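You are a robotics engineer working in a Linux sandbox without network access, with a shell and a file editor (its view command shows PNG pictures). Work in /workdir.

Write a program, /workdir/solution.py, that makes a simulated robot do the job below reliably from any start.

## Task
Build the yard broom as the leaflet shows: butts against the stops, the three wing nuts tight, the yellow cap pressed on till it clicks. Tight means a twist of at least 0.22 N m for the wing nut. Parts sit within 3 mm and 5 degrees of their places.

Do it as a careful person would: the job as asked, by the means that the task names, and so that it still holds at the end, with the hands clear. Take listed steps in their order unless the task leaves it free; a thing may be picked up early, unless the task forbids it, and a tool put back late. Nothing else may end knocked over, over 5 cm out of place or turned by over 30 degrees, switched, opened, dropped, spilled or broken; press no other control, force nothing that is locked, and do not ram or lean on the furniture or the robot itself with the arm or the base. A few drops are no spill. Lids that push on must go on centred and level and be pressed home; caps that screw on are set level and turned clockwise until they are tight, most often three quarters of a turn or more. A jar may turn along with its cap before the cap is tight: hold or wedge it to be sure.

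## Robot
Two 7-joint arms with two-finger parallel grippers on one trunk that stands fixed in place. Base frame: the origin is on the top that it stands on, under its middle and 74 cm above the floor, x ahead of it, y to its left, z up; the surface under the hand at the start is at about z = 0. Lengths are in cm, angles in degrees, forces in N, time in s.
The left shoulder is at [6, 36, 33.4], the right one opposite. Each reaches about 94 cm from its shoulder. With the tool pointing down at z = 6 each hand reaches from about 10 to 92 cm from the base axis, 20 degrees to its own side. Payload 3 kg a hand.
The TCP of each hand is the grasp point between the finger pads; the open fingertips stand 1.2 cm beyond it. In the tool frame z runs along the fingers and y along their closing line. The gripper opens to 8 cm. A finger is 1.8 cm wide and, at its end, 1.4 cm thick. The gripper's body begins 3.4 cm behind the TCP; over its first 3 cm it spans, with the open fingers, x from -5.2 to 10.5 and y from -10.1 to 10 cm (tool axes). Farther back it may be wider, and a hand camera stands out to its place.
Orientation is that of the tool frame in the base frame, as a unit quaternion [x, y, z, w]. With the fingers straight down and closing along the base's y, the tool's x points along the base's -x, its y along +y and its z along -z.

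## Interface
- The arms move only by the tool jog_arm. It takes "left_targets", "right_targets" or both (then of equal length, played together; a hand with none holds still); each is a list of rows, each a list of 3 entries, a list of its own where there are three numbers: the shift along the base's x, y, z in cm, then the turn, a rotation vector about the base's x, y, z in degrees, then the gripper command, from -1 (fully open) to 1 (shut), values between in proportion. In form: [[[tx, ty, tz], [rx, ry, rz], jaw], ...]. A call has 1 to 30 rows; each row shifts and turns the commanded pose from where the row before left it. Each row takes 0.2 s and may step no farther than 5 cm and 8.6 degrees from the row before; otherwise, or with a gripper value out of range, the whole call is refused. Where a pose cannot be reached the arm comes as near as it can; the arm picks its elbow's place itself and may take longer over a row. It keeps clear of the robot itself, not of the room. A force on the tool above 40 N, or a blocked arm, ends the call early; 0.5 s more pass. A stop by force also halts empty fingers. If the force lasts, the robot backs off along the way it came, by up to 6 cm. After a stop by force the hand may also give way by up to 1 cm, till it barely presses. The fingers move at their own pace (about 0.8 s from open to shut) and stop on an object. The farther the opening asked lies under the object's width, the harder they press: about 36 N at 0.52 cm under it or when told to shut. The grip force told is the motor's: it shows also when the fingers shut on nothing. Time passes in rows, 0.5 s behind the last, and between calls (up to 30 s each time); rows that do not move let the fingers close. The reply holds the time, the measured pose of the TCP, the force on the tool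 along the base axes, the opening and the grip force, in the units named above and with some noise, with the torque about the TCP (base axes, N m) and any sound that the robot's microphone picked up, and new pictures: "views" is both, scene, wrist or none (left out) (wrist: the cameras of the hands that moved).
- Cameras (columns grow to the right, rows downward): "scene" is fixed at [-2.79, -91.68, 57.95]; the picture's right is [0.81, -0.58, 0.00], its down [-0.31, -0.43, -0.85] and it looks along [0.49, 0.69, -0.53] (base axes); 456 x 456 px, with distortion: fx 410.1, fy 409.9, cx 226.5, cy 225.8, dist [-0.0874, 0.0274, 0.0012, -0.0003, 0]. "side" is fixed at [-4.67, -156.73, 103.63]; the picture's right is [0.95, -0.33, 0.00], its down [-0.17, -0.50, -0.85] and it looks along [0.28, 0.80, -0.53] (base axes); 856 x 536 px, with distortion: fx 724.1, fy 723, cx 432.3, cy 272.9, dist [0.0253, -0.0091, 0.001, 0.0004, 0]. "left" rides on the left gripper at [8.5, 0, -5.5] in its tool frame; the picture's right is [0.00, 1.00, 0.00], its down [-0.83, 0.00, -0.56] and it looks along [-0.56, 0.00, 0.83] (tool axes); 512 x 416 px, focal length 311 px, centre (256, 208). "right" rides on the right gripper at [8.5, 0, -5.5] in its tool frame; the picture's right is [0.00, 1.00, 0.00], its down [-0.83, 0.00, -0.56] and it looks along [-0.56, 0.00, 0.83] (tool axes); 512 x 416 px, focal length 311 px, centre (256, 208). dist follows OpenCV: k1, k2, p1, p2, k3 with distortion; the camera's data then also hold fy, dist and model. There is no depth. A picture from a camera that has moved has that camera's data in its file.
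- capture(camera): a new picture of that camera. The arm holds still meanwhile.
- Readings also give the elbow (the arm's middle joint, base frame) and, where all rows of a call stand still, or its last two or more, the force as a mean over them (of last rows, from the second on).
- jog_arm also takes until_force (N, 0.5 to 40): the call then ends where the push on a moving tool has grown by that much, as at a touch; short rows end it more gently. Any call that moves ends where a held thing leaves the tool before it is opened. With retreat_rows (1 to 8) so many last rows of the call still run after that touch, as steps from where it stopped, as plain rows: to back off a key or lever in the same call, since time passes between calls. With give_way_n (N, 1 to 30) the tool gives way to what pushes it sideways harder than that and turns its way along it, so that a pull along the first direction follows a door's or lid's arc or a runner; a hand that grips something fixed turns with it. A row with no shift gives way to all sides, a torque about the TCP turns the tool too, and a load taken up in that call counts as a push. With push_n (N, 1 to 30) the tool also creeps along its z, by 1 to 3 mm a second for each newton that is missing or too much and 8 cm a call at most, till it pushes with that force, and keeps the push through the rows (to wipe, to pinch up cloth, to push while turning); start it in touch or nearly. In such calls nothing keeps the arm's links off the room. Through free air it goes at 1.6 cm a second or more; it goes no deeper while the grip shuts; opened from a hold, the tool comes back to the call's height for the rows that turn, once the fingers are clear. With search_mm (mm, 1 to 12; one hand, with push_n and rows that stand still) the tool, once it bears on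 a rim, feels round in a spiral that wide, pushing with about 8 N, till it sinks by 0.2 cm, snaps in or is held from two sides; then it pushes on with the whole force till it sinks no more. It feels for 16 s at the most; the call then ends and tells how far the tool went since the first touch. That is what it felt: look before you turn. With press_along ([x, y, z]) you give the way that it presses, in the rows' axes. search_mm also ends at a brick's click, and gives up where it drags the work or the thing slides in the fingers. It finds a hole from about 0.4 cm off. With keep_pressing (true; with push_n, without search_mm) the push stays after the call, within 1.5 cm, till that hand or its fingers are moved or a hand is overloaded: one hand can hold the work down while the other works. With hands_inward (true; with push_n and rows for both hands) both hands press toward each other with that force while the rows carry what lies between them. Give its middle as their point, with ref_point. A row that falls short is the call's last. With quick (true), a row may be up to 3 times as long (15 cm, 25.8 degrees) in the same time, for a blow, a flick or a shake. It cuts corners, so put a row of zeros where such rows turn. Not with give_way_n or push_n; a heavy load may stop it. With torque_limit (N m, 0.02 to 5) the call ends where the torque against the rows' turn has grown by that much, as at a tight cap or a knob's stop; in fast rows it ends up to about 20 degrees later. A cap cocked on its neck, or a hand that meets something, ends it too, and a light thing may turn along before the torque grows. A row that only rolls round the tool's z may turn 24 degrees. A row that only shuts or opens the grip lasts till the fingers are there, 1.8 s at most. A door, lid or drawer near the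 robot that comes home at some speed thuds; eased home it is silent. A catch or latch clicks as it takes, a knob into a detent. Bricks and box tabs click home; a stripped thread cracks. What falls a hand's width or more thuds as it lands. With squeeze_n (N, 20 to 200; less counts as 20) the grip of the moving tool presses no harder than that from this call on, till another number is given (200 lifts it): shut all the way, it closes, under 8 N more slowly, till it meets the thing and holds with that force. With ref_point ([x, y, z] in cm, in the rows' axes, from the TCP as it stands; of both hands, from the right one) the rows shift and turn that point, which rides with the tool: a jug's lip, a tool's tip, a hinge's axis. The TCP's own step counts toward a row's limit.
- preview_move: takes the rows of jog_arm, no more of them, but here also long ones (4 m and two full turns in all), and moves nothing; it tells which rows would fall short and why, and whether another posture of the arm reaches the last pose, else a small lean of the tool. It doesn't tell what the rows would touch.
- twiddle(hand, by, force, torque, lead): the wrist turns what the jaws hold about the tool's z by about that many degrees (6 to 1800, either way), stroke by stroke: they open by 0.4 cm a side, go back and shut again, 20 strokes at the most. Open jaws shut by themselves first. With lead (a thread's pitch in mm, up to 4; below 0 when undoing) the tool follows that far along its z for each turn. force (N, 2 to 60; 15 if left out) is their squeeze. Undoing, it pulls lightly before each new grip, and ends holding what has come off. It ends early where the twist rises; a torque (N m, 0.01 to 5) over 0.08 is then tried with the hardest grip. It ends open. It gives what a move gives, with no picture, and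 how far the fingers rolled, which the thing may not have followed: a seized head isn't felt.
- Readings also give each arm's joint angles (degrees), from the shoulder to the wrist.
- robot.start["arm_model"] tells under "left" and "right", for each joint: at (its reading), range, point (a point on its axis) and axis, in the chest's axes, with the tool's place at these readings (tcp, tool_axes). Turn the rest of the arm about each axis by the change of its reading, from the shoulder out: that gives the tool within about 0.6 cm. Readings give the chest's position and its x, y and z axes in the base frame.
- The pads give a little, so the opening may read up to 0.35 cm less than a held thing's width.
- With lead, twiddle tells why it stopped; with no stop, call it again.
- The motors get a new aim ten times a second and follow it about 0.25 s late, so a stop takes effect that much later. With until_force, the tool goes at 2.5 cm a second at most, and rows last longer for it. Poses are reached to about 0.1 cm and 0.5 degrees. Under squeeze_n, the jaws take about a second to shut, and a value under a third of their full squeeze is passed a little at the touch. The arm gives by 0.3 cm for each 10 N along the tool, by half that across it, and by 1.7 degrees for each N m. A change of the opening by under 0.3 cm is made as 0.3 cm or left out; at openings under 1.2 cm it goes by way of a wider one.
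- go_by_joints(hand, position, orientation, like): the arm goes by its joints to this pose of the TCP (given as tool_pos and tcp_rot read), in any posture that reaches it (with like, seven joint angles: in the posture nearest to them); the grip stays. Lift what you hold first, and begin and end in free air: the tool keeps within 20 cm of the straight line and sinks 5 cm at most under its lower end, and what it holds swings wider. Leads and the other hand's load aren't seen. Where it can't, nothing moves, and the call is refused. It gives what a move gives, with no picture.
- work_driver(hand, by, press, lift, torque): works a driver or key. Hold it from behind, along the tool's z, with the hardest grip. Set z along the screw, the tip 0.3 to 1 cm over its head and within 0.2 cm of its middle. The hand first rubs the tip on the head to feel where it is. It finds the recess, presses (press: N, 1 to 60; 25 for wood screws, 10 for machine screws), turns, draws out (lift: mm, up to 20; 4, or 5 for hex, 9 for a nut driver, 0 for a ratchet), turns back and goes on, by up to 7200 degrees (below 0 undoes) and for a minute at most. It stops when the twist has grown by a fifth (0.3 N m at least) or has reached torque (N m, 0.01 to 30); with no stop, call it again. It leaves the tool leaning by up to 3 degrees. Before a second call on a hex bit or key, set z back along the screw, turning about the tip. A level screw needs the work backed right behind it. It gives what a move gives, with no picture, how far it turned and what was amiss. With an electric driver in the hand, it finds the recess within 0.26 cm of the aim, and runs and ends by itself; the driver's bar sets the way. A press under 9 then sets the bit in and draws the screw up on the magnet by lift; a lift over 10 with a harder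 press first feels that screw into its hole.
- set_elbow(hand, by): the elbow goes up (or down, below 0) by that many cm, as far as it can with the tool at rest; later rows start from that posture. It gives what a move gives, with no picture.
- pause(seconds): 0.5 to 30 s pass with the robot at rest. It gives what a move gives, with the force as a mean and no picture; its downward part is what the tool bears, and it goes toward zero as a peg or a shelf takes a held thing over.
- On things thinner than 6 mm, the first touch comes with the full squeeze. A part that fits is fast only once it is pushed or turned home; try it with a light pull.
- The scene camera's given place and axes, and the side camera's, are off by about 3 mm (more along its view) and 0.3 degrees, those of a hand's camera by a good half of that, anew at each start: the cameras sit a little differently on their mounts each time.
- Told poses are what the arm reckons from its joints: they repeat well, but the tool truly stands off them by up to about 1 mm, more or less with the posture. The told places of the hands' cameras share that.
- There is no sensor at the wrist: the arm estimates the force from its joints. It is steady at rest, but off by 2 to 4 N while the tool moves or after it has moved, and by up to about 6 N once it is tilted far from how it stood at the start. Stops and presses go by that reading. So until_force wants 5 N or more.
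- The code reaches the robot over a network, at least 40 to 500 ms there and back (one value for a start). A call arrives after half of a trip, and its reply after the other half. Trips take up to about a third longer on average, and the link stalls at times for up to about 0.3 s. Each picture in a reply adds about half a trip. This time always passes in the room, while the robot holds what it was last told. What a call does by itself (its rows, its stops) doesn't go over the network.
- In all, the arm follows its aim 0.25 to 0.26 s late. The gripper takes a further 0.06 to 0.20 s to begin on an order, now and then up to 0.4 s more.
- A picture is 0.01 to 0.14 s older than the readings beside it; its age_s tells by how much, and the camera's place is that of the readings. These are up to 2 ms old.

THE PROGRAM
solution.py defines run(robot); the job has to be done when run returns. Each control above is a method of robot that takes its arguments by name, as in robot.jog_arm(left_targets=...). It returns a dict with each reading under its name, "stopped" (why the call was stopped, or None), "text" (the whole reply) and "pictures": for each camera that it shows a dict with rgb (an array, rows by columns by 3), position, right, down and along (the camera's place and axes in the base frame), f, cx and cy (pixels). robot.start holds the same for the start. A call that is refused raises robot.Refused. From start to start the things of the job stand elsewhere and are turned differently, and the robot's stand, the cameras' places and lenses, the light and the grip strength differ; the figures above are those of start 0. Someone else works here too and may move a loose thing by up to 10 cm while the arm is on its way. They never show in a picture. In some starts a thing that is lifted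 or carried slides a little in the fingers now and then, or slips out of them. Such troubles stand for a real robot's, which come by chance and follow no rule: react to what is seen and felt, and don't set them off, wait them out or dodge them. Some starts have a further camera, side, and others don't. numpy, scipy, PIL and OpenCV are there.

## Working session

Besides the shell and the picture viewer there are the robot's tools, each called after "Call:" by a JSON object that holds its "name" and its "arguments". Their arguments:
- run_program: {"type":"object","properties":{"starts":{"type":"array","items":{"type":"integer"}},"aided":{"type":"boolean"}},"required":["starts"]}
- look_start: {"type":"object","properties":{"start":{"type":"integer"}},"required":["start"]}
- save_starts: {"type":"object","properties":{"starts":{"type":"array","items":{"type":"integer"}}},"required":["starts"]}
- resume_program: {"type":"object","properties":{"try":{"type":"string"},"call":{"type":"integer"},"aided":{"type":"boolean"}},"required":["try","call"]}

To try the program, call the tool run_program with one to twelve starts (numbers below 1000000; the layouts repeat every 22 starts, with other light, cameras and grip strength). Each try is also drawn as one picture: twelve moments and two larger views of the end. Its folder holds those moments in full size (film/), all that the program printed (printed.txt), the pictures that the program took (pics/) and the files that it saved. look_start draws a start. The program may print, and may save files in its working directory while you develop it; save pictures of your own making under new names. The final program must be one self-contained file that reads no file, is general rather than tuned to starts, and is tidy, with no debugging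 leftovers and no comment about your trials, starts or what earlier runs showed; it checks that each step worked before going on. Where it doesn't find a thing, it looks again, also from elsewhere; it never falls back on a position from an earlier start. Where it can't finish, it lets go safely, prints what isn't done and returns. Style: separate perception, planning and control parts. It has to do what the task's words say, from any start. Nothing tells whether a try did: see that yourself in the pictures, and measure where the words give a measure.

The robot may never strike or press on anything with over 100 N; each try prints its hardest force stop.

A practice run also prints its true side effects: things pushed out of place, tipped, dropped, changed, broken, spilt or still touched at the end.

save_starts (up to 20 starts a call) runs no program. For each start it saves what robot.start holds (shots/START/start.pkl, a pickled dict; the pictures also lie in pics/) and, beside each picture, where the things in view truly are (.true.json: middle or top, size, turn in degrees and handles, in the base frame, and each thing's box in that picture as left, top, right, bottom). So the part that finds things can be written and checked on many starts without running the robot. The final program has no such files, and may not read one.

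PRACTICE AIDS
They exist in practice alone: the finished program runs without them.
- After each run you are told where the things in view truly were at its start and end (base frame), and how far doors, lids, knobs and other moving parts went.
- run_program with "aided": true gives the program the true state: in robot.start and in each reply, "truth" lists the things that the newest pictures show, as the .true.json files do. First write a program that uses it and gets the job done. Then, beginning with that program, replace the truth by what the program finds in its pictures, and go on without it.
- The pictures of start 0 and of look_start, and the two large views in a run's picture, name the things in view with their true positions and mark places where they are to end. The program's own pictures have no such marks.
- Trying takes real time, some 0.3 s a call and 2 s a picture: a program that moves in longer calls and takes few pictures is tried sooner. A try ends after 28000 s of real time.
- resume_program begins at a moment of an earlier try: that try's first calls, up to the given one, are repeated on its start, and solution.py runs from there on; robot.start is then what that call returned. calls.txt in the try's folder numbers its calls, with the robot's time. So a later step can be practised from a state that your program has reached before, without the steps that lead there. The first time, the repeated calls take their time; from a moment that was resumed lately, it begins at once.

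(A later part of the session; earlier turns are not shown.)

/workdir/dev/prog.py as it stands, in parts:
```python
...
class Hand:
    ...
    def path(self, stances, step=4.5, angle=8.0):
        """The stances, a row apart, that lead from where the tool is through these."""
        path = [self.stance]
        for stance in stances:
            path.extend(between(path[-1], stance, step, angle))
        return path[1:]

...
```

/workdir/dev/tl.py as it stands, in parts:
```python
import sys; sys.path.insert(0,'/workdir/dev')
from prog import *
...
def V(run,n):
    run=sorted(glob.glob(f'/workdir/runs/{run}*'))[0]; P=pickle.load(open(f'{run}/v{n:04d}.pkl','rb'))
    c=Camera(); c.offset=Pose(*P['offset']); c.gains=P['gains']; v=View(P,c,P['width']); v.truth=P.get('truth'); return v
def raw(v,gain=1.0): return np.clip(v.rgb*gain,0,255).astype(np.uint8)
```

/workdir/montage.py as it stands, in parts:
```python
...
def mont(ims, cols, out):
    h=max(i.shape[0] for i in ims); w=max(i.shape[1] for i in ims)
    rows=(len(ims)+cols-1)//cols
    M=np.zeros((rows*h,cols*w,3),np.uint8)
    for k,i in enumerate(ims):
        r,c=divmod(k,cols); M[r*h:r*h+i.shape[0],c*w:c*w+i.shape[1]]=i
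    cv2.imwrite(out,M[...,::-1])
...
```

```bash
cd /workdir && sed -n 945,960p runs/047_start76/log.txt | cut -c1-200; sed -n 1030,1062p runs/047_start76/log.txt | grep -v "^ \|^Trace" | cut -c1-200; echo; sed -n 845,860p runs/047_start71/log.txt | cut -c1-170; sed -n 968,1028p runs/047_start71/log.txt | cut -c1-200
```

```text
    raise Trouble('test drop')
<run_path>.Trouble: test drop
  #726 1149.7 L1 [28.03 -2.22 10.49] [-104.5    0.1   -0.2] F[ 0.9 -1.6  0.1] Mz-0.1 w0.0 e0   
  #727 1150.8 L1 [28.03 -2.22 10.49] [-104.5    0.1   -0.2] F[ 0.8 -1.5  0. ] Mz-0.11 w1.21 e0   
  #728 1152.4 L4 [28.07 -2.21 17.55] [-104.5    0.1   -0.1] F[ 0.1 -2.9  0.6] Mz-0.05 w1.21 e-0   
  #729 1153.4 R1 [ 26.64 -60.62  42.01] [-49.9  -0.    0.1] F[ 1.  -0.9  0.8] Mz-0.08 w3.31 e5   
  #730 1154.5 R1 [ 26.64 -60.62  42.01] [-49.9  -0.    0.1] F[ 1.  -0.9  0.8] Mz-0.07 w4.52 e5   
  #732 1156.8 L3 [27.02 -6.18 16.42] [-104.5  -13.9    0.1] F[-1.2  0.6  0.5] Mz-0.02 w7.96 e1   
  #733 1157.9 L2 [26.46 -8.11 15.99] [-104.7  -19.6   -0.3] F[-1.7  0.   1. ] Mz0.02 w7.96 e1   
  #734 1158.8 L1 [26.46 -8.11 15.98] [-104.7  -19.4   -0.3] F[-1.8 -0.1  0.9] Mz0.05 w7.96 e1 {'views': 'wrist'}  
  #736 1160.9 L3 [26.95 -7.9   8.93] [-104.5  -19.9   -0.2] F[-0.2 -0.7 -1. ] Mz0.03 w7.96 e1   
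  #737 1161.8 L1 [27.04 -7.81  8.94] [-104.9  -20.2    0.1] F[-0.3  0.  -1.2] Mz0.06 w7.96 e1   
  #738 1162.8 L1 [27.04 -7.8   8.93] [-104.9  -20.2    0.1] F[-0.2 -0.1 -1.2] Mz0.08 w7.96 e1 {'views': 'wrist'}  
speck [28.6  -1.99  1.  ] [('(28.62,-2.06,0.20 y0.0 t0.0,0.0)', np.float64(0.64)), ('(28.71,-2.05,4.19 y60.0 t-40.0,-0.0)', np.float64(0.34))]
found washer (28.62,-2.06,0.20 y0.0 t0.0,0.0)
NEXT washer left IN [  41.74   20.24    2.78 -178.3    -0.      0.  ] [ 25.18 -12.3    4.4  -81.35  -0.     0.  ] (25.18,-12.30,3.50 y98.6 t0.0,0.0)
depth -0.9184437186575911
ring [ 0.   -0.03  0.19] 1.0
== checkpoint p16 at call 799
cpu 136 wall 36
TROUBLE the washer cannot be moved
<run_path>.Trouble: the washer cannot be moved

  #617 932.8 L3 [23.05  7.93 17.54] [-96.9   0.1  -0.1] F[ 0.4 -0.8 -0.7] Mz-0.02 w1.2 e-1   
  #618 934.1 L3 [27.99 13.98 17.54] [-73.9   0.   -0.3] F[-1.3  0.6  0. ] Mz-0.02 w1.2 e-1   
  #619 935.5 L3 [32.83 20.07 17.49] [-51.2  -0.4  -0.2] F[-1.3  1.5  0.6] Mz-0.01 w1.2 e-0   
  #620 936.8 L3 [35.55 27.24 20.06] [-28.4   0.4   0.2] F[-1.4  0.2  1.7] Mz-0.08 w1.2 e1   
  #621 938.3 L3 [33.9  37.02 27.32] [-5.5 -0.2  0.2] F[ 0.6  1.2 -0.6] Mz-0.2 w1.2 e3   
  #622 939.6 L3 [32.3  46.82 34.75] [16.9  0.1 -0.4] F[-1.6 -1.2  0.2] Mz-0.06 w1.2 e6   
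  #623 941.1 L3 [30.64 56.64 41.99] [40.2 -0.3 -0. ] F[-1.8 -0.5  1.1] Mz-0.04 w1.2 e8   
  #624 942.0 L1 [30.66 56.59 41.98] [40.2 -0.1  0.1] F[-1.6 -0.4  1.3] Mz-0.04 w1.2 e8   
  #626 946.6 R18 [25.02  6.85 15.97] [ 29.9 -20.1  -0.2] F[ 0.3 -1.  -1.9] Mz-0.24 w7.98 e17   
  #627 950.6 go_by_joints R0 [25.02  6.8  15.92] [ 29.7 -20.3  -0.5] F[-0.4 -0.7 -1.8] Mz-0.06 w7.98 e0 {'hand': 'right', 'position': [25.02, 6.85, 15.97], 'orientation':
  #628 951.6 R1 [25.    6.81 15.95] [ 29.7 -20.2  -0.2] F[-0.3 -0.7 -1.7] Mz-0.07 w7.98 e0 {'views': 'wrist'}  
  #630 953.8 R4 [24.24  5.57  8.98] [ 29.9 -19.7   0. ] F[ 0.8 -1.  -0.2] Mz-0.16 w7.98 e0   
  #631 954.7 R1 [24.24  5.58  9.  ] [ 29.9 -19.7   0. ] F[ 0.8 -0.9 -0.3] Mz-0.15 w7.98 e0 {'views': 'wrist'}  
speck [18.91  2.53  1.  ] [('(18.89,2.58,0.20 y0.0 t0.0,0.0)', np.float64(0.8)), ('(18.85,2.51,3.26 y-120.0 t-39.8,-0.5)', np.float64(0.52))]
found washer (18.89,2.58,0.20 y0.0 t0.0,0.0)
NEXT washer left IN [  51.24   29.49    2.8  -179.75   -0.      0.  ] [  21.3     8.49    4.4  -106.29   -0.      0.  ] (21.30,8.49,3.50 y73.7 t0.0,0.0)
found washer (18.88,2.59,0.20 y0.0 t0.0,0.0)
NEXT washer right DRAG [ 18.48   1.9    1.4  150.    -0.     0.  ] [ 16.48   1.9    1.4  150.    -0.     0.  ] (16.88,2.59,0.20 y0.0 t0.0,0.0)
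  #728 1107.7 R18 [18.58  1.91  8.52] [149.9   0.1   0. ] F[-0.7 -2.  -0.8] Mz0.07 w0.0 e-3   {'stops so far': '1, the hardest at 40 N'}
  #729 1109.4 go_by_joints R0 [18.61  1.92  8.51] [149.9   0.3   0.1] F[ 0.2 -1.5 -1.9] Mz-0.26 w0.0 e0 {'hand': 'right', 'position': [18.58, 1.91, 8.52], 'orientation': [0.966, -0.26, -0.001, 0.0], '
  #730 1110.5 R2 [18.51  1.91  4.51] [150.   -0.4   0.1] F[-2.  -0.9 -0.5] Mz-0.11 w0.0 e-0   {'stops so far': '1, the hardest at 40 N'}
  #731 1115.8 R27 [18.52  1.94  1.4 ] [150.   -0.3   0.1] F[-2.4 -0.5 -2.1] Mz-0.03 w0.0 e-0 {'until_force': 8.0} stopped in row 23 (right hand): the force on the tool changed by as much as was asked;
  #732 1117.3 R7 [18.52  1.88  1.43] [150.   -0.4   0.1] F[-2.1 -2.5  0.1] Mz0.02 w0.0 e-0 {'until_force': 8.0} stopped in row 4 (right hand): the force on the tool changed by as much as was asked; th
  #733 1122.3 R21 [16.59  1.9   1.43] [149.9  -0.3  -0.1] F[ 2.  -1.1  4.9] Mz-0.14 w0.0 e-0 {'push_n': 6}  {'stops so far': '1, the hardest at 40 N'}
  #734 1123.8 R4 [16.46  1.87  8.2 ] [150.   -0.4   0. ] F[-1.9 -1.9 -1. ] Mz-0.01 w0.0 e-0   {'stops so far': '1, the hardest at 40 N'}
  #736 1127.7 R11 [14.86  8.3  16.06] [109.8 -19.8  -0. ] F[ 0.1  1.2 -2.7] Mz0.04 w8.0 e-0   {'stops so far': '1, the hardest at 40 N'}
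  #737 1128.6 R1 [14.86  8.3  16.06] [109.8 -19.8  -0.1] F[ 0.1  1.1 -2.5] Mz0.04 w8.0 e-0 {'views': 'wrist'}  {'stops so far': '1, the hardest at 40 N'}
  #739 1130.8 R4 [15.02  8.5   8.9 ] [109.8 -20.    0. ] F[ 1.  -1.2 -1.6] Mz-0.11 w8.0 e-1   {'stops so far': '1, the hardest at 40 N'}
  #740 1131.7 R1 [15.01  8.49  8.91] [109.8 -19.8  -0. ] F[ 1.  -1.2 -1.5] Mz-0.12 w8.0 e-1 {'views': 'wrist'}  {'stops so far': '1, the hardest at 40 N'}
speck [17.1   2.78  1.  ] [('(16.99,2.61,0.20 y0.0 t0.0,0.0)', np.float64(0.81))]
found washer (16.99,2.61,0.20 y0.0 t0.0,0.0)
NEXT washer left aside [  16.99    2.61    1.32 -180.     -0.      0.  ] [  14.     4.     1.4 -180.    -0.     0. ] (14.00,4.00,0.28 y-0.0 t0.0,0.0)
  #742 1139.3 R26 [ 26.77 -56.15  40.23] [-44.2  -0.6   0.3] F[ 0.2 -2.1 -0.3] Mz0.02 w8.0 e-23   {'stops so far': '1, the hardest at 40 N'}
  #743 1142.0 go_by_joints R0 [ 26.78 -56.18  40.22] [-44.3  -0.7   0.1] F[-1.1  0.2  1.4] Mz-0.21 w8.0 e5 {'hand': 'right', 'position': [26.77, -56.15, 40.23], 'orientation': [0.376, 0.927, 0.004, -0
  #744 1143.2 R2 [ 26.6  -60.49  41.99] [-49.9   0.1   0.2] F[ 0.8 -3.7 -2.1] Mz-0.1 w8.0 e3   {'stops so far': '1, the hardest at 40 N'}
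  #746 1145.2 L3 [31.44 50.77 37.11] [24.1 -0.2  0.3] F[-1.1 -0.6 -0.2] Mz-0.03 w3.4 e10   {'stops so far': '1, the hardest at 40 N'}
  #747 1146.5 L3 [32.58 42.12 29.92] [ 1. -0.  0.] F[-1.3  0.5 -1.2] Mz0.05 w3.4 e7   {'stops so far': '1, the hardest at 40 N'}
  #748 1148.0 L3 [33.82 33.5  22.76] [-23.2  -0.2   0.2] F[-1.  -0.4 -0.2] Mz-0.01 w3.4 e5   {'stops so far': '1, the hardest at 40 N'}
  #749 1149.4 L3 [34.97 24.68 15.47] [-46.2   0.1   0. ] F[-0.9 -0.1  0.8] Mz0.05 w3.4 e3   {'stops so far': '1, the hardest at 40 N'}
  #750 1150.7 L3 [36.18 16.09  8.29] [-70.5  -0.1  -0.3] F[-1.2  1.9  0.3] Mz0.04 w3.4 e-1   {'stops so far': '1, the hardest at 40 N'}
  #751 1152.1 L3 [32.07 13.15  8.33] [-93.3   0.1   0.4] F[-1.   1.  -0.4] Mz-0.1 w3.4 e-0   {'stops so far': '1, the hardest at 40 N'}
  #752 1153.7 L4 [27.94 10.32  8.32] [-117.2    0.1    0.1] F[0.7 1.  0.8] Mz-0.17 w3.4 e0   {'stops so far': '1, the hardest at 40 N'}
  #753 1155.0 L3 [24.01  7.44  8.3 ] [-140.7    0.4   -0.2] F[-0.3 -0.3 -0.8] Mz-0.09 w3.4 e-0   {'stops so far': '1, the hardest at 40 N'}
  #754 1156.4 L3 [19.78  4.62  8.31] [-164.3   -0.5   -0.1] F[-0.9  0.5  1. ] Mz-0.04 w3.4 e0   {'stops so far': '1, the hardest at 40 N'}
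  #755 1157.7 L3 [17.14  2.62  8.3 ] [180.   -0.   -0.1] F[-1.5  0.4 -0.3] Mz-0.07 w3.4 e0   {'stops so far': '1, the hardest at 40 N'}
  #756 1158.7 L1 [17.15  2.64  8.28] [-179.9   -0.    -0.1] F[-1.4  0.3 -0.3] Mz-0.08 w3.4 e0 {'views': 'wrist'}  {'stops so far': '1, the hardest at 40 N'}
refit washer (16.99,2.61,0.20 y0.0 t0.0,0.0) -> (16.91,2.55,0.20 y0.0 t0.0,0.0) 0.93 0.82
  #757 1160.0 L2 [17.04  2.64  4.3 ] [-179.9   -0.    -0.1] F[-0.5  0.9 -0.1] Mz0.12 w3.4 e1   {'stops so far': '1, the hardest at 40 N'}
  #758 1163.0 L10 [17.07  2.58  1.26] [-179.9   -0.     0. ] F[-0.6  1.7 -0.8] Mz0.04 w3.4 e1 {'until_force': 8.0} stopped in row 10 (left hand): the force on the tool changed by as much as was asked;
  #759 1164.6 L3 [17.05  2.61  1.26] [-179.9   -0.    -0.1] F[-0.7  0.6 -0.5] Mz0.1 w3.4 e1 {'until_force': 8.0} stopped in row 3 (left hand): the force on the tool changed by as much as was asked; th
  #760 1165.7 L1 [17.05  2.6   1.26] [-179.9   -0.    -0.1] F[-0.9  0.4 -0.6] Mz0.1 w1.94 e1   {'stops so far': '1, the hardest at 40 N'}
width 1.94 expected 2.16
  #761 1167.2 L4 [17.07  2.68  8.2 ] [-179.9   -0.    -0.1] F[ 0.  -0.2 -0.8] Mz-0.1 w1.94 e0   {'stops so far': '1, the hardest at 40 N'}
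  #763 1168.9 L3 [14.17  4.06  8.38] [-179.9   -0.    -0.1] F[-0.4 -0.8 -0.8] Mz-0.13 w1.94 e0   {'stops so far': '1, the hardest at 40 N'}
  #764 1170.2 L3 [14.13  4.08  2.88] [179.5   0.2   0.3] F[-1.4  1.   0.8] Mz-0.03 w1.94 e2   {'stops so far': '1, the hardest at 40 N'}
  #765 1172.5 L8 [14.15  4.04  1.4 ] [179.5   0.2   0.3] F[ 1.4  0.2 -0.1] Mz-0.01 w1.94 e1 {'until_force': 6.0}  {'stops so far': '1, the hardest at 40 N'}
  #766 1173.7 L1 [14.15  4.05  1.4 ] [179.5   0.2   0.3] F[1.3 0.2 0. ] Mz-0.01 w3.44 e1   {'stops so far': '1, the hardest at 40 N'}
  #767 1175.2 L4 [14.22  4.14  8.38] [179.5   0.3   0.3] F[-2.   0.3 -0.5] Mz-0.14 w3.44 e-0   {'stops so far': '1, the hardest at 40 N'}
  #768 1176.2 L1 [14.19  4.11  8.35] [179.5   0.2   0.3] F[-2.  -0.5 -0.6] Mz-0.14 w3.44 e-0 {'views': 'wrist'}  {'stops so far': '1, the hardest at 40 N'}
refit washer (14.00,4.00,0.20 y0.0 t0.0,0.0) -> (14.15,4.00,0.20 y0.0 t0.0,0.0) 0.96 1.0
NEXT washer right IN [14.15  4.    1.32 60.   -0.    0.  ] [ 33.81  13.3    4.62 134.04  -0.     0.  ] (33.81,13.30,3.50 y74.0 t0.0,0.0)
  #770 1178.1 L3 [17.3   5.77  8.36] [-164.8    0.3    0.5] F[-1.5  0.7 -0.4] Mz0.11 w3.44 e-0   {'stops so far': '1, the hardest at 40 N'}
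  #771 1179.5 L3 [22.03  8.4   8.32] [-140.7    0.1   -0. ] F[-1.  -0.2  0.4] Mz-0.05 w3.44 e-0   {'stops so far': '1, the hardest at 40 N'}
  #772 1180.8 L3 [26.75 10.93  8.38] [-117.3    0.2   -0.1] F[-0.3  0.8  0.3] Mz-0.01 w3.44 e-0   {'stops so far': '1, the hardest at 40 N'}
  #773 1182.1 L3 [31.45 13.47  8.4 ] [-94.1  -0.1   0.2] F[-1.6  1.3  1.6] Mz0.0 w3.44 e0   {'stops so far': '1, the hardest at 40 N'}
  #774 1183.7 L3 [36.14 16.13  8.33] [-70.   -0.1  -0.1] F[-1.7 -0.1 -0.9] Mz-0.07 w3.44 e0   {'stops so far': '1, the hardest at 40 N'}
  #775 1185.0 L3 [34.9  24.73 15.52] [-46.8   0.3   0.1] F[ 0.2 -0.4 -1.2] Mz-0.04 w3.44 e1   {'stops so far': '1, the hardest at 40 N'}
  #776 1186.3 L3 [33.78 33.44 22.78] [-23.   -0.3  -0.2] F[-3.  -0.1  0.9] Mz-0.05 w3.44 e3   {'stops so far': '1, the hardest at 40 N'}
  #777 1187.7 L3 [32.55 42.14 29.9 ] [ 0.6 -0.1  0.1] F[-0.2 -0.1 -0.9] Mz-0.11 w3.44 e5   {'stops so far': '1, the hardest at 40 N'}
  #778 1189.0 L3 [31.46 50.9  37.19] [24.3  0.2 -0. ] F[-1.   1.  -0.4] Mz-0.05 w3.44 e7   {'stops so far': '1, the hardest at 40 N'}
  #779 1190.4 L3 [30.6  56.59 42.02] [39.8 -0.3 -0. ] F[-1.2 -0.9  0.8] Mz-0.12 w3.44 e7   {'stops so far': '1, the hardest at 40 N'}
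  #781 1196.7 R24 [17.2   9.12  8.4 ] [60.   0.4  0. ] F[-2.2 -1.5 -0.9] Mz-0.07 w3.4 e10   {'stops so far': '1, the hardest at 40 N'}
  #782 1197.9 R1 [17.21  9.12  8.4 ] [59.9  0.3 -0. ] F[-2.2 -1.5 -0.9] Mz-0.06 w3.4 e10 {'views': 'wrist'}  {'stops so far': '1, the hardest at 40 N'}
refit washer (14.15,4.00,0.20 y0.0 t0.0,0.0) -> (14.17,4.05,0.20 y0.0 t0.0,0.0) 0.75 0.62
  #783 1200.1 R3 [14.13  4.02  6.37] [59.9 -0.   0.2] F[-1.9 -1.3 -4.2] Mz-0.09 w3.4 e3   {'stops so far': '1, the hardest at 40 N'}
TROUBLE the right arm was held up: out of reach
Traceback (most recent call last):
```

```bash
cd /workdir && grep -n "views': 'wrist'\|^speck\|^found" runs/047_start72/log.txt | awk -F: '$1>1016 && $1<1110' | cut -c1-220; echo; grep -n "views': 'wrist'\|^speck\|^found\|^width\|^NEXT" runs/047_start96/log.txt | awk -F: '$1>843 && $1<1430' | grep -v "views" | cut -c1-200;  grep -n "views': 'wrist'" runs/047_start96/log.txt | awk -F: '$1>843 && $1<900' | cut -c1-80
```

```text
1038:  #786 1231.3 L1 [37.09  5.68 15.93] [-83.5 -20.1  -0. ] F[0.7 1.6 3. ] Mz0.05 w7.95 e1 {'views': 'wrist'}  
1041:  #790 1235.0 L1 [38.82  5.78  8.99] [-83.5 -20.1  -0. ] F[2.1 2.  2.3] Mz0.09 w7.95 e1 {'views': 'wrist'}  
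1042:speck [37.94 11.77  1.  ] [('(36.96,9.98,0.70 y165.3 t-0.0,90.0)', np.float64(0.25)), ('(36.31,9.83,3.20 y134.8 t-0.0,90.0)', np.float64(0.21)), ('(36.24,11.63,4.10 y31.6 t-0.0,90.0)', np.float64(0.21))]
1045:  #794 1243.8 L1 [44.36  6.4   9.  ] [-63.7 -19.9   0.1] F[-1.3  1.5  3. ] Mz-0.03 w7.95 e1 {'views': 'wrist'}  
1046:speck [41.54 11.77  1.  ] [('(40.24,10.80,0.70 y88.2 t-0.0,90.0)', np.float64(0.15))]
1049:  #798 1249.0 L1 [42.02 10.85  8.95] [-63.8 -20.3  -0.3] F[ 0.1 -0.3  1.9] Mz-0.05 w7.95 e1 {'views': 'wrist'}  
1050:speck [39.14 16.27  1.  ] [('(40.34,17.39,0.00 y60.5 t0.0,0.0)', np.float64(0.19))]
1053:  #802 1256.0 L1 [43.38  2.33  8.87] [-63.7 -19.9   0.1] F[0.1 1.5 1.6] Mz0.06 w7.95 e1 {'views': 'wrist'}  
1054:speck [40.54  7.87  3.7 ] [('(40.95,8.88,4.10 y-1.7 t-0.0,90.0)', np.float64(0.21)), ('(40.88,8.82,4.75 y0.4 t-0.0,90.0)', np.float64(0.21))]
1057:  #806 1263.2 L1 [45.23  9.1   8.9 ] [-63.6 -20.2   0.4] F[1.3 0.8 1.5] Mz0.04 w7.95 e1 {'views': 'wrist'}  
1058:speck [42.44 14.47  1.  ] [('(41.20,15.41,0.00 y150.5 t0.0,0.0)', np.float64(0.15))]
1061:  #810 1268.7 L1 [54.93  0.97  8.93] [-63.9 -19.9  -0.1] F[ 0.3 -1.4  0. ] Mz0.03 w7.95 e1 {'views': 'wrist'}  
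1062:speck [52.04  6.37  1.  ] [('(51.56,6.30,1.50 y-43.9 t-0.0,90.0)', np.float64(0.12))]
1071:  #821 1286.7 R1 [42.68 -4.08  8.97] [  9.8 -20.3  -0.3] F[0.3 1.1 0.5] Mz0.12 w8.01 e-2 {'views': 'wrist'}  
1072:speck [36.74 -5.13  3.7 ] [('(37.40,-4.38,3.40 y142.2 t0.0,0.0)', np.float64(0.16)), ('(37.07,-4.29,4.05 y173.8 t0.0,0.0)', np.float64(0.12))]
1074:  #824 1292.8 R1 [44.37 -5.61  8.98] [ 10.1 -19.9   0. ] F[-0.5  0.2  0. ] Mz0.25 w8.01 e-2 {'views': 'wrist'}  
1075:speck [38.34 -6.53  3.7 ] [('(39.56,-7.24,0.00 y36.7 t0.0,0.0)', np.float64(0.16)), ('(39.29,-7.04,4.10 y31.7 t-0.0,90.0)', np.float64(0.13))]
1077:  #827 1298.9 R1 [42.55 -6.7   8.94] [ 10.1 -19.9   0. ] F[ 0.3 -0.1  0.6] Mz0.2 w8.01 e-1 {'views': 'wrist'}  
1078:speck [36.54 -7.73  3.7 ] [('(35.45,-9.04,0.00 y2.2 t0.0,0.0)', np.float64(0.16)), ('(37.86,-8.11,3.40 y35.2 t0.0,0.0)', np.float64(0.08))]
1080:  #830 1305.0 R1 [40.54 -7.14  8.96] [ 10.1 -19.9   0. ] F[ 0.5 -0.6  0. ] Mz0.01 w8.01 e-1 {'views': 'wrist'}  
1081:speck [34.54 -8.13  3.7 ] [('(33.42,-9.10,0.00 y2.4 t0.0,0.0)', np.float64(0.28)), ('(33.39,-8.90,3.40 y2.6 t0.0,0.0)', np.float64(0.22))]
1083:  #833 1311.7 R1 [47.84 -7.38  8.97] [  9.9 -20.2   0.1] F[-1.4 -0.7  1.8] Mz0.08 w8.01 e-1 {'views': 'wrist'}  
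1084:speck [41.84 -8.33  1.  ] [('(40.55,-7.44,1.05 y105.4 t-0.0,61.0)', np.float64(0.23))]
1086:  #836 1317.2 R1 [41.47 14.72 27.94] [ 29.8 -19.9  -0.1] F[-0.7 -0.2  1.2] Mz0.0 w8.01 e-3 {'views': 'wrist'}  
1093:  #845 1331.4 L1 [54.25 25.38  8.87] [ -0.1 -19.9  -0. ] F[-1.1  0.   2.6] Mz0.09 w7.95 e0 {'views': 'wrist'}  
1094:speck [48.01 25.27  1.  ] [('(48.29,25.55,0.70 y-60.9 t-0.0,90.0)', np.float64(0.04))]
1101:  #854 1347.5 R1 [56.93 -0.35  9.04] [ 10.1 -20.2  -0.1] F[-0.8 -0.1  0.4] Mz0.02 w8.01 e-1 {'views': 'wrist'}  
1102:speck [51.01 -1.43  1.  ] [('(50.35,-0.93,1.50 y-145.5 t-0.0,90.0)', np.float64(0.88))]
1104:  #857 1353.4 R1 [26.82 30.95  8.93] [ 10.1 -20.    0.3] F[-1.  -0.5 -0.5] Mz-0.15 w8.01 e-3 {'views': 'wrist'}  
1105:speck [20.78 29.97  2.6 ] [('(20.86,29.85,2.60 y0.0 t0.0,0.0)', 1.0)]
1106:found wing nut (20.86,29.85,2.60 y0.0 t0.0,0.0)

868:speck [51.99 12.59  3.7 ] [('(53.10,12.23,4.10 y-134.9 t-0.0,90.0)', np.float64(0.2)), ('(52.88,13.35,4.75 y-29.2 t-0.0,90.0)', np.float64(0.18))]
871:speck [55.29  9.79  1.  ] [('(54.11,9.22,0.00 y6.4 t0.0,0.0)', np.float64(0.28)), ('(54.12,8.73,3.40 y95.1 t0.0,0.0)', np.float64(0.19))]
874:speck [40.59 19.19  3.7 ] [('(40.78,19.74,3.40 y157.6 t0.0,0.0)', np.float64(0.09)), ('(41.39,18.32,4.75 y-165.3 t-0.0,90.0)', np.float64(0.07))]
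877:speck [50.19 21.49  1.  ] [('(49.94,20.61,0.79 y153.6 t0.0,0.0)', np.float64(0.24)), ('(49.92,20.58,0.00 y153.7 t0.0,0.0)', np.float64(0.24))]
880:speck [62.19  5.59  1.  ] [('(64.04,6.26,0.70 y-135.3 t-0.0,90.0)', np.float64(-0.24))]
883:speck [63.99 10.69  1.  ] [('(63.23,10.30,0.00 y79.7 t0.0,0.0)', np.float64(0.15))]
886:speck [63.99 16.69  1.  ] [('(63.29,16.64,0.70 y-119.7 t-0.0,90.0)', np.float64(0.11))]
889:speck [65.79  4.69  1.  ] [('(64.61,5.00,0.00 y165.1 t0.0,0.0)', np.float64(0.15))]
892:speck [65.19 21.49  1.  ] [('(66.38,20.60,0.00 y93.9 t0.0,0.0)', np.float64(0.3))]
901:speck [32.06 10.8   3.7 ] [('(31.68,10.92,4.10 y-13.7 t-0.0,90.0)', np.float64(0.14)), ('(30.60,9.40,4.75 y151.1 t-0.0,90.0)', np.float64(0.17))]
904:speck [31.06  9.    3.7 ] [('(29.97,10.83,0.70 y62.1 t-0.0,90.0)', np.float64(0.33)), ('(30.36,9.15,4.10 y150.9 t-0.0,90.0)', np.float64(0.2)), ('(30.37,9.13,4.75 y149.0 t-0.0,90.0)', np.float64(0
910:speck [45.96 29.5   1.  ] [('(44.75,31.32,0.70 y38.7 t-0.0,90.0)', np.float64(0.81))]
913:speck [44.16 31.9   1.  ] [('(44.79,31.39,0.70 y36.9 t-0.0,90.0)', np.float64(0.8))]
918:speck [23.76 14.8   1.  ] [('(22.39,14.46,0.00 y147.4 t0.0,0.0)', np.float64(0.73))]
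921:speck [14.16 30.4   1.  ] [('(12.86,29.09,0.00 y84.0 t0.0,0.0)', np.float64(-0.0))]
928:speck [47.5  7.1  2.6] []
932:speck [ 7.26 -2.9   1.  ] [('(8.39,-2.81,0.00 y5.0 t0.0,0.0)', np.float64(0.25))]
935:speck [80.46 44.8   1.  ] [('(79.16,43.50,0.00 y0.0 t0.0,0.0)', np.float64(0.0))]
943:speck [66.66 -0.29  1.  ] [('(66.52,0.04,0.70 y134.3 t-0.0,90.0)', np.float64(0.16))]
951:speck [43.39 24.31  1.  ] [('(41.53,23.50,1.05 y101.2 t-0.0,61.0)', np.float64(0.3))]
954:speck [59.29 21.61  1.  ] [('(59.88,23.01,0.00 y90.8 t0.0,0.0)', np.float64(0.19)), ('(59.86,22.95,0.79 y91.1 t0.0,0.0)', np.float64(0.2))]
963:speck [42.97 51.61  1.  ] [('(44.28,51.63,0.00 y29.3 t0.0,0.0)', np.float64(-0.01))]
970:speck [46.27 31.88  1.  ] [('(44.77,31.37,0.70 y37.1 t-0.0,90.0)', np.float64(0.83))]
975:speck [ 57.07 -17.92   1.  ] [('(55.80,-16.84,0.00 y128.0 t0.0,0.0)', np.float64(0.11)), ('(55.91,-16.67,2.50 y99.9 t0.0,0.0)', np.float64(0.12))]
978:speck [81.67 -2.62  1.  ] [('(80.37,-3.92,0.00 y0.0 t0.0,0.0)', np.float64(0.0))]
993:speck [ -6.   -14.86   1.  ] [('(-7.31,-14.79,0.00 y78.0 t0.0,0.0)', np.float64(0.17))]
1001:speck [43.2  47.54  1.  ] [('(43.84,48.05,0.70 y149.4 t-0.0,90.0)', np.float64(-0.02))]
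1020:speck [54.66 18.35  1.  ] [('(53.56,18.74,0.00 y153.4 t0.0,0.0)', np.float64(0.28))]
1023:speck [60.96 16.85  1.  ] [('(62.88,16.10,0.70 y-60.8 t-0.0,90.0)', np.float64(0.28))]
1028:speck [ 53.46 -18.85   1.  ] [('(53.89,-17.61,0.00 y73.6 t0.0,0.0)', np.float64(0.2)), ('(53.70,-16.87,3.55 y13.7 t-0.0,61.0)', np.float64(0.23))]
1033:speck [63.66 41.45  1.  ] [('(65.09,41.20,0.00 y22.0 t0.0,0.0)', np.float64(0.12))]
1042:speck [59.74 42.95  1.  ] [('(59.80,42.29,0.00 y91.0 t0.0,0.0)', np.float64(0.43)), ('(59.79,42.30,0.79 y91.0 t0.0,0.0)', np.float64(0.43))]
1045:speck [49.24 48.65  1.  ] [('(50.59,48.20,0.00 y-179.2 t0.0,0.0)', np.float64(0.07)), ('(49.39,47.62,1.49 y89.6 t-0.0,90.0)', np.float64(0.07))]
1048:speck [59.14 48.65  1.  ] [('(59.52,47.28,0.00 y91.1 t0.0,0.0)', np.float64(0.2)), ('(59.51,47.37,0.79 y91.1 t0.0,0.0)', np.float64(0.25))]
1075:speck [52.17 12.49  3.7 ] [('(53.16,12.26,4.10 y-131.9 t-0.0,90.0)', np.float64(0.23)), ('(53.05,12.24,4.75 y-134.1 t-0.0,90.0)', np.float64(0.2))]
1078:speck [55.57  9.69  1.  ] [('(54.36,9.28,0.00 y6.6 t0.0,0.0)', np.float64(0.27)), ('(54.32,9.30,3.40 y6.8 t0.0,0.0)', np.float64(0.31))]
1081:speck [40.57 19.29  3.7 ] [('(40.90,18.43,4.10 y178.3 t-0.0,90.0)', np.float64(0.12)), ('(41.08,20.65,4.75 y-0.7 t-0.0,90.0)', np.float64(0.1))]
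1084:speck [50.17 21.39  1.  ] [('(49.91,20.64,0.79 y154.1 t0.0,0.0)', np.float64(0.31)), ('(49.83,20.64,0.00 y154.1 t0.0,0.0)', np.float64(0.31))]
1087:speck [62.17  5.79  1.  ] [('(64.01,6.36,0.70 y-135.0 t-0.0,90.0)', np.float64(-0.24))]
1090:speck [63.97 11.19  1.  ] [('(62.77,12.11,0.00 y166.1 t0.0,0.0)', np.float64(0.12))]
1093:speck [63.67 16.59  1.  ] [('(63.07,16.71,0.70 y-119.9 t-0.0,90.0)', np.float64(0.12))]
1097:speck [65.77  4.89  1.  ] [('(65.08,4.06,0.00 y77.8 t0.0,0.0)', np.float64(0.15))]
1100:speck [65.17 21.69  1.  ] [('(66.26,22.44,0.00 y93.8 t0.0,0.0)', np.float64(0.32))]
1108:speck [31.9  10.83  3.7 ] [('(31.18,10.96,4.10 y9.0 t-0.0,90.0)', np.float64(0.13)), ('(30.56,9.38,4.75 y151.0 t-0.0,90.0)', np.float64(0.17))]
1111:speck [30.9   9.03  3.7 ] [('(30.12,10.74,0.70 y62.4 t-0.0,90.0)', np.float64(0.33)), ('(30.34,9.18,4.10 y150.2 t-0.0,90.0)', np.float64(0.21)), ('(30.98,9.56,4.05 y27.3 t0.0,0.0)', np.float64(0.
1116:speck [46.1  29.53  1.  ] [('(44.75,31.34,0.70 y37.4 t-0.0,90.0)', np.float64(0.78))]
1119:speck [44.3  31.93  1.  ] [('(44.82,31.40,0.70 y36.4 t-0.0,90.0)', np.float64(0.79))]
1124:speck [14.3  30.73  1.  ] [('(13.87,31.80,0.70 y-105.0 t-0.0,90.0)', np.float64(-0.0))]
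1130:speck [ 7.4  -2.87  1.  ] [('(8.32,-3.04,0.00 y177.2 t0.0,0.0)', np.float64(0.29))]
1135:speck [47.55  6.93  2.6 ] []
1140:speck [ 57.05 -16.33   2.6 ] []
1146:speck [66.5  -0.15  1.  ] [('(66.87,-0.52,0.00 y0.9 t0.0,0.0)', np.float64(0.14))]
1154:speck [59.16 21.75  1.  ] [('(59.87,23.18,0.00 y90.5 t0.0,0.0)', np.float64(0.13)), ('(59.85,23.07,0.79 y91.0 t0.0,0.0)', np.float64(0.2))]
1163:speck [59.19 40.77  1.  ] [('(59.83,42.13,0.00 y100.1 t0.0,0.0)', np.float64(0.34)), ('(59.57,42.25,0.79 y90.9 t0.0,0.0)', np.float64(0.34))]
1166:speck [42.99 51.57  1.  ] [('(44.26,51.65,0.00 y29.3 t0.0,0.0)', np.float64(-0.04))]
1175:speck [81.69 -2.44  1.  ] [('(80.39,-3.74,0.00 y0.0 t0.0,0.0)', np.float64(0.0))]
1184:speck [ -6.   -14.94   1.  ] [('(-7.07,-14.94,0.00 y59.9 t0.0,0.0)', np.float64(0.0))]
1193:speck [43.2  23.46  1.  ] [('(43.12,22.90,0.00 y10.4 t0.0,0.0)', np.float64(0.26)), ('(43.65,22.16,3.40 y154.7 t0.0,0.0)', np.float64(0.25))]
1196:speck [43.8  47.16  1.  ] [('(44.53,48.15,0.00 y11.3 t0.0,0.0)', np.float64(-0.03))]
1208:speck [56.25 20.61  1.  ] [('(55.10,21.56,0.00 y1.0 t0.0,0.0)', np.float64(0.04)), ('(57.60,21.56,0.79 y1.0 t0.0,0.0)', np.float64(0.04))]
1214:speck [ 42.45 -20.79   1.  ] [('(41.99,-19.50,0.00 y69.3 t0.0,0.0)', np.float64(0.19)), ('(41.17,-19.50,2.50 y85.8 t0.0,0.0)', np.float64(0.15))]
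1222:speck [60.15 28.71  1.  ] [('(60.06,28.26,0.00 y91.2 t0.0,0.0)', np.float64(0.39)), ('(60.05,28.14,0.79 y91.2 t0.0,0.0)', np.float64(0.42))]
1225:speck [63.75 41.61  1.  ] [('(64.18,41.36,0.00 y4.5 t0.0,0.0)', np.float64(0.23))]
1228:speck [49.65 47.61  1.  ] [('(49.19,46.43,0.79 y95.8 t0.0,0.0)', np.float64(0.21)), ('(49.20,46.40,0.00 y95.4 t0.0,0.0)', np.float64(0.25))]
1231:speck [58.95 48.21  1.  ] [('(57.57,48.38,0.00 y10.9 t0.0,0.0)', np.float64(0.1)), ('(57.60,48.36,0.79 y11.3 t0.0,0.0)', np.float64(0.08))]
1237:speck [54.15 18.61  1.  ] [('(52.84,19.12,0.00 y153.8 t0.0,0.0)', np.float64(0.29))]
1243:speck [23.85 12.61  1.  ] [('(22.29,14.79,0.70 y16.4 t-0.0,90.0)', np.float64(0.28))]
1250:found wing nut (54.32,9.30,4.30 y0.0 t0.0,0.0)
1251:NEXT wing nut right IN [ 22.39  14.47   1.35 146.41  -0.     0.  ] [31.22  9.87  4.85 68.09 -0.    0.  ] (31.22,9.87,3.50 y-111.9 t0.0,0.0)
1255:NEXT wing nut right aside [ 45.8   30.03   1.52 127.36  20.     0.  ] [ 22.06   0.46   2.18  82.36 -48.     0.  ] (22.04,0.33,0.30 y-7.6 t0.0,22.0)
1264:width 3.36 expected 3.4
1273:NEXT wing nut left IN [22.04  0.39  1.35 -7.77 -0.    0.  ] [  52.23   12.86    4.85 -111.91   -0.      0.  ] (52.23,12.86,3.50 y-111.9 t0.0,0.0)
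1277:NEXT wing nut right aside [ 54.32   9.3    4.05 140.    -0.     0.  ] [ 68.   -10.     1.28  95.    -0.     0.  ] (68.00,-10.00,1.53 y-45.0 t0.0,0.0)
1283:width 0.0 expected 1.5
1317:speck [55.28 10.41  1.  ] [('(53.93,9.74,0.00 y7.7 t0.0,0.0)', np.float64(0.29)), ('(53.54,10.12,4.10 y150.7 t-0.0,90.0)', np.float64(0.09))]
1320:speck [61.28 12.81  1.  ] [('(60.16,13.33,0.70 y148.6 t-0.0,90.0)', np.float64(0.08))]
1323:speck [54.38 17.91  1.  ] [('(55.18,16.59,0.00 y98.0 t0.0,0.0)', np.float64(0.26))]
1326:speck [62.78 15.21  1.  ] [('(62.98,15.44,0.70 y-74.3 t-0.0,90.0)', np.float64(0.05))]
1329:speck [49.88 21.21  1.  ] [('(49.97,22.05,0.00 y92.1 t0.0,0.0)', np.float64(0.11)), ('(51.16,21.24,0.79 y0.8 t0.0,0.0)', np.float64(0.19))]
1332:speck [59.18 21.21  1.  ] [('(57.94,21.44,0.00 y173.1 t0.0,0.0)', np.float64(0.06)), ('(58.09,21.61,0.79 y0.4 t0.0,0.0)', np.float64(0.05))]
1338:speck [66.68 -0.69  1.  ] [('(67.54,0.69,0.00 y92.8 t0.0,0.0)', np.float64(0.19))]
1347:speck [ 60.59 -15.97   1.  ] [('(58.73,-16.58,0.70 y133.6 t-0.0,90.0)', np.float64(0.15)), ('(58.64,-15.16,3.20 y107.0 t-0.0,90.0)', np.float64(0.14))]
1351:speck [76.49 46.73  1.  ] [('(78.23,44.97,0.70 y-117.5 t-0.0,90.0)', np.float64(-0.08))]
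1357:speck [42.79 23.63  1.  ] [('(43.15,22.31,0.00 y154.4 t0.0,0.0)', np.float64(0.22)), ('(43.66,22.32,3.40 y154.8 t0.0,0.0)', np.float64(0.21))]
1361:speck [81.49 -2.17  1.  ] [('(80.08,-0.69,0.00 y37.5 t0.0,0.0)', np.float64(-0.0))]
1369:speck [60.24 27.63  1.  ] [('(59.83,28.20,0.00 y99.5 t0.0,0.0)', np.float64(0.17)), ('(60.00,28.08,0.79 y93.5 t0.0,0.0)', np.float64(0.32))]
1374:speck [ 56.94 -17.97   1.  ] [('(56.24,-17.56,0.70 y165.1 t-0.0,90.0)', np.float64(0.13)), ('(57.68,-16.65,2.50 y99.2 t0.0,0.0)', np.float64(0.17))]
1381:speck [80.64 47.13  1.  ] [('(81.85,45.78,0.00 y-2.9 t0.0,0.0)', np.float64(-0.04))]
1388:speck [40.19 19.54  3.7 ] [('(40.78,20.84,4.10 y-1.1 t-0.0,90.0)', np.float64(0.11)), ('(41.01,20.32,4.75 y-61.4 t-0.0,90.0)', np.float64(0.07))]
1391:speck [72.69 48.14  1.  ] [('(74.06,46.61,0.70 y-104.9 t-0.0,90.0)', np.float64(-0.24))]
1400:speck [83.49 -1.96  1.  ] [('(83.14,-0.20,0.70 y-60.0 t-0.0,90.0)', np.float64(0.14))]
1408:speck [47.21  7.11  2.6 ] []
1417:speck [53.52  9.39  1.  ] [('(53.15,9.91,0.00 y4.7 t0.0,0.0)', np.float64(0.31)), ('(53.30,9.86,2.50 y5.1 t0.0,0.0)', np.float64(0.24)), ('(53.36,9.85,3.40 y5.3 t0.0,0.0)', np.float64(0.27))]
1422:speck [31.62  6.09  1.  ] [('(32.99,7.08,0.00 y12.7 t0.0,0.0)', np.float64(0.21)), ('(32.39,6.96,2.50 y7.3 t0.0,0.0)', np.float64(0.24)), ('(32.91,6.97,3.40 y9.0 t0.0,0.0)', np.float64(0.23))]
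1425:speck [23.22 15.09  1.  ] [('(22.37,14.46,0.00 y146.6 t0.0,0.0)', np.float64(0.77))]
1426:found wing nut (22.37,14.46,0.00 y146.6 t0.0,0.0)
1427:NEXT wing nut right IN [ 22.37  14.46   1.35 146.55  -0.     0.  ] [ 40.58  19.39   4.85 158.09  -0.     0.  ] (40.58,19.39,3.50 y158.1 t0.0,0.0)
865:  #586 1109.4 L1 [52.25  9.7  15.86] [ 10.2 -19.7   0.5] F[ 0.1 -0.2 -0.7] M
867:  #589 1113.1 L1 [57.91 13.83  8.91] [  9.9 -20.2   0. ] F[-1.8  1.9  0. ] M
870:  #592 1119.6 L1 [61.19 10.89  8.94] [  9.9 -20.1  -0.1] F[ 1.4  1.2 -0.7] M
873:  #595 1126.6 L1 [46.46 20.39  8.94] [  9.9 -20.1  -0.1] F[-0.7 -1.9 -0.3] M
876:  #598 1133.3 L1 [56.09 22.63  8.88] [  9.8 -19.6  -0.3] F[ 0.   0.3 -0.3] M
879:  #601 1142.3 L1 [62.06 -0.4   8.91] [-90.1 -20.1   0.4] F[ 0.9  2.  -0.6] M
882:  #604 1149.2 L1 [57.93 11.84  8.92] [170.2 -20.2  -0.2] F[ 1.1 -0.4  0.3] M
885:  #607 1153.8 L1 [57.8  17.83  8.95] [169.8 -19.6   0.3] F[ 0.   1.8 -1.5] M
888:  #610 1158.9 L1 [59.69  5.89  8.83] [169.7 -20.2  -0.1] F[ 0.   2.1 -0.3] M
891:  #613 1164.3 L1 [59.03 22.66  8.95] [170.1 -19.9  -0.1] F[-1.1  1.7  0.4] M
895:  #617 1171.9 L1 [40.16  9.76 27.96] [169.9 -20.   -0. ] F[-0.7  0.8  0.9] M
```

```bash
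cd /workdir && cat > tmp/m2.py <<'E'
import sys; sys.path.insert(0,'/workdir/dev')
from tl import *
ims=[]
for a in sys.argv[1:]:
    r,n=a.split(':'); im=raw(V('047_start'+r if '_' not in r else r,int(n))).copy(); cv2.putText(im,a,(5,20),0,0.7,(255,255,0),2); ims.append(im)
mont(ims,min(len(ims),3 if len(ims)!=4 else 2))
E
for s in 68 92 75; do grep -n "views': 'wrist'" runs/047_start$s/log.txt | awk -F: -v a=$(grep -n "^DROP" runs/047_start$s/log.txt | head -1 | cut -d: -f1) '$1>a' | head -1 | cut -c1-60; done; python3 tmp/m2.py 72:786 72:857 96:586 76:738
```

```text
773:  #559 917.2 R1 [56.52 -4.38 16.01] [  9.7 -20.2   0.2] 
666:  #448 813.3 L1 [51.88 -3.11 15.94] [-62.6 -19.8   0.1] 
1057:  #505 961.0 R1 [50.63 -2.07 15.91] [  9.9 -20.2   0. ]
```

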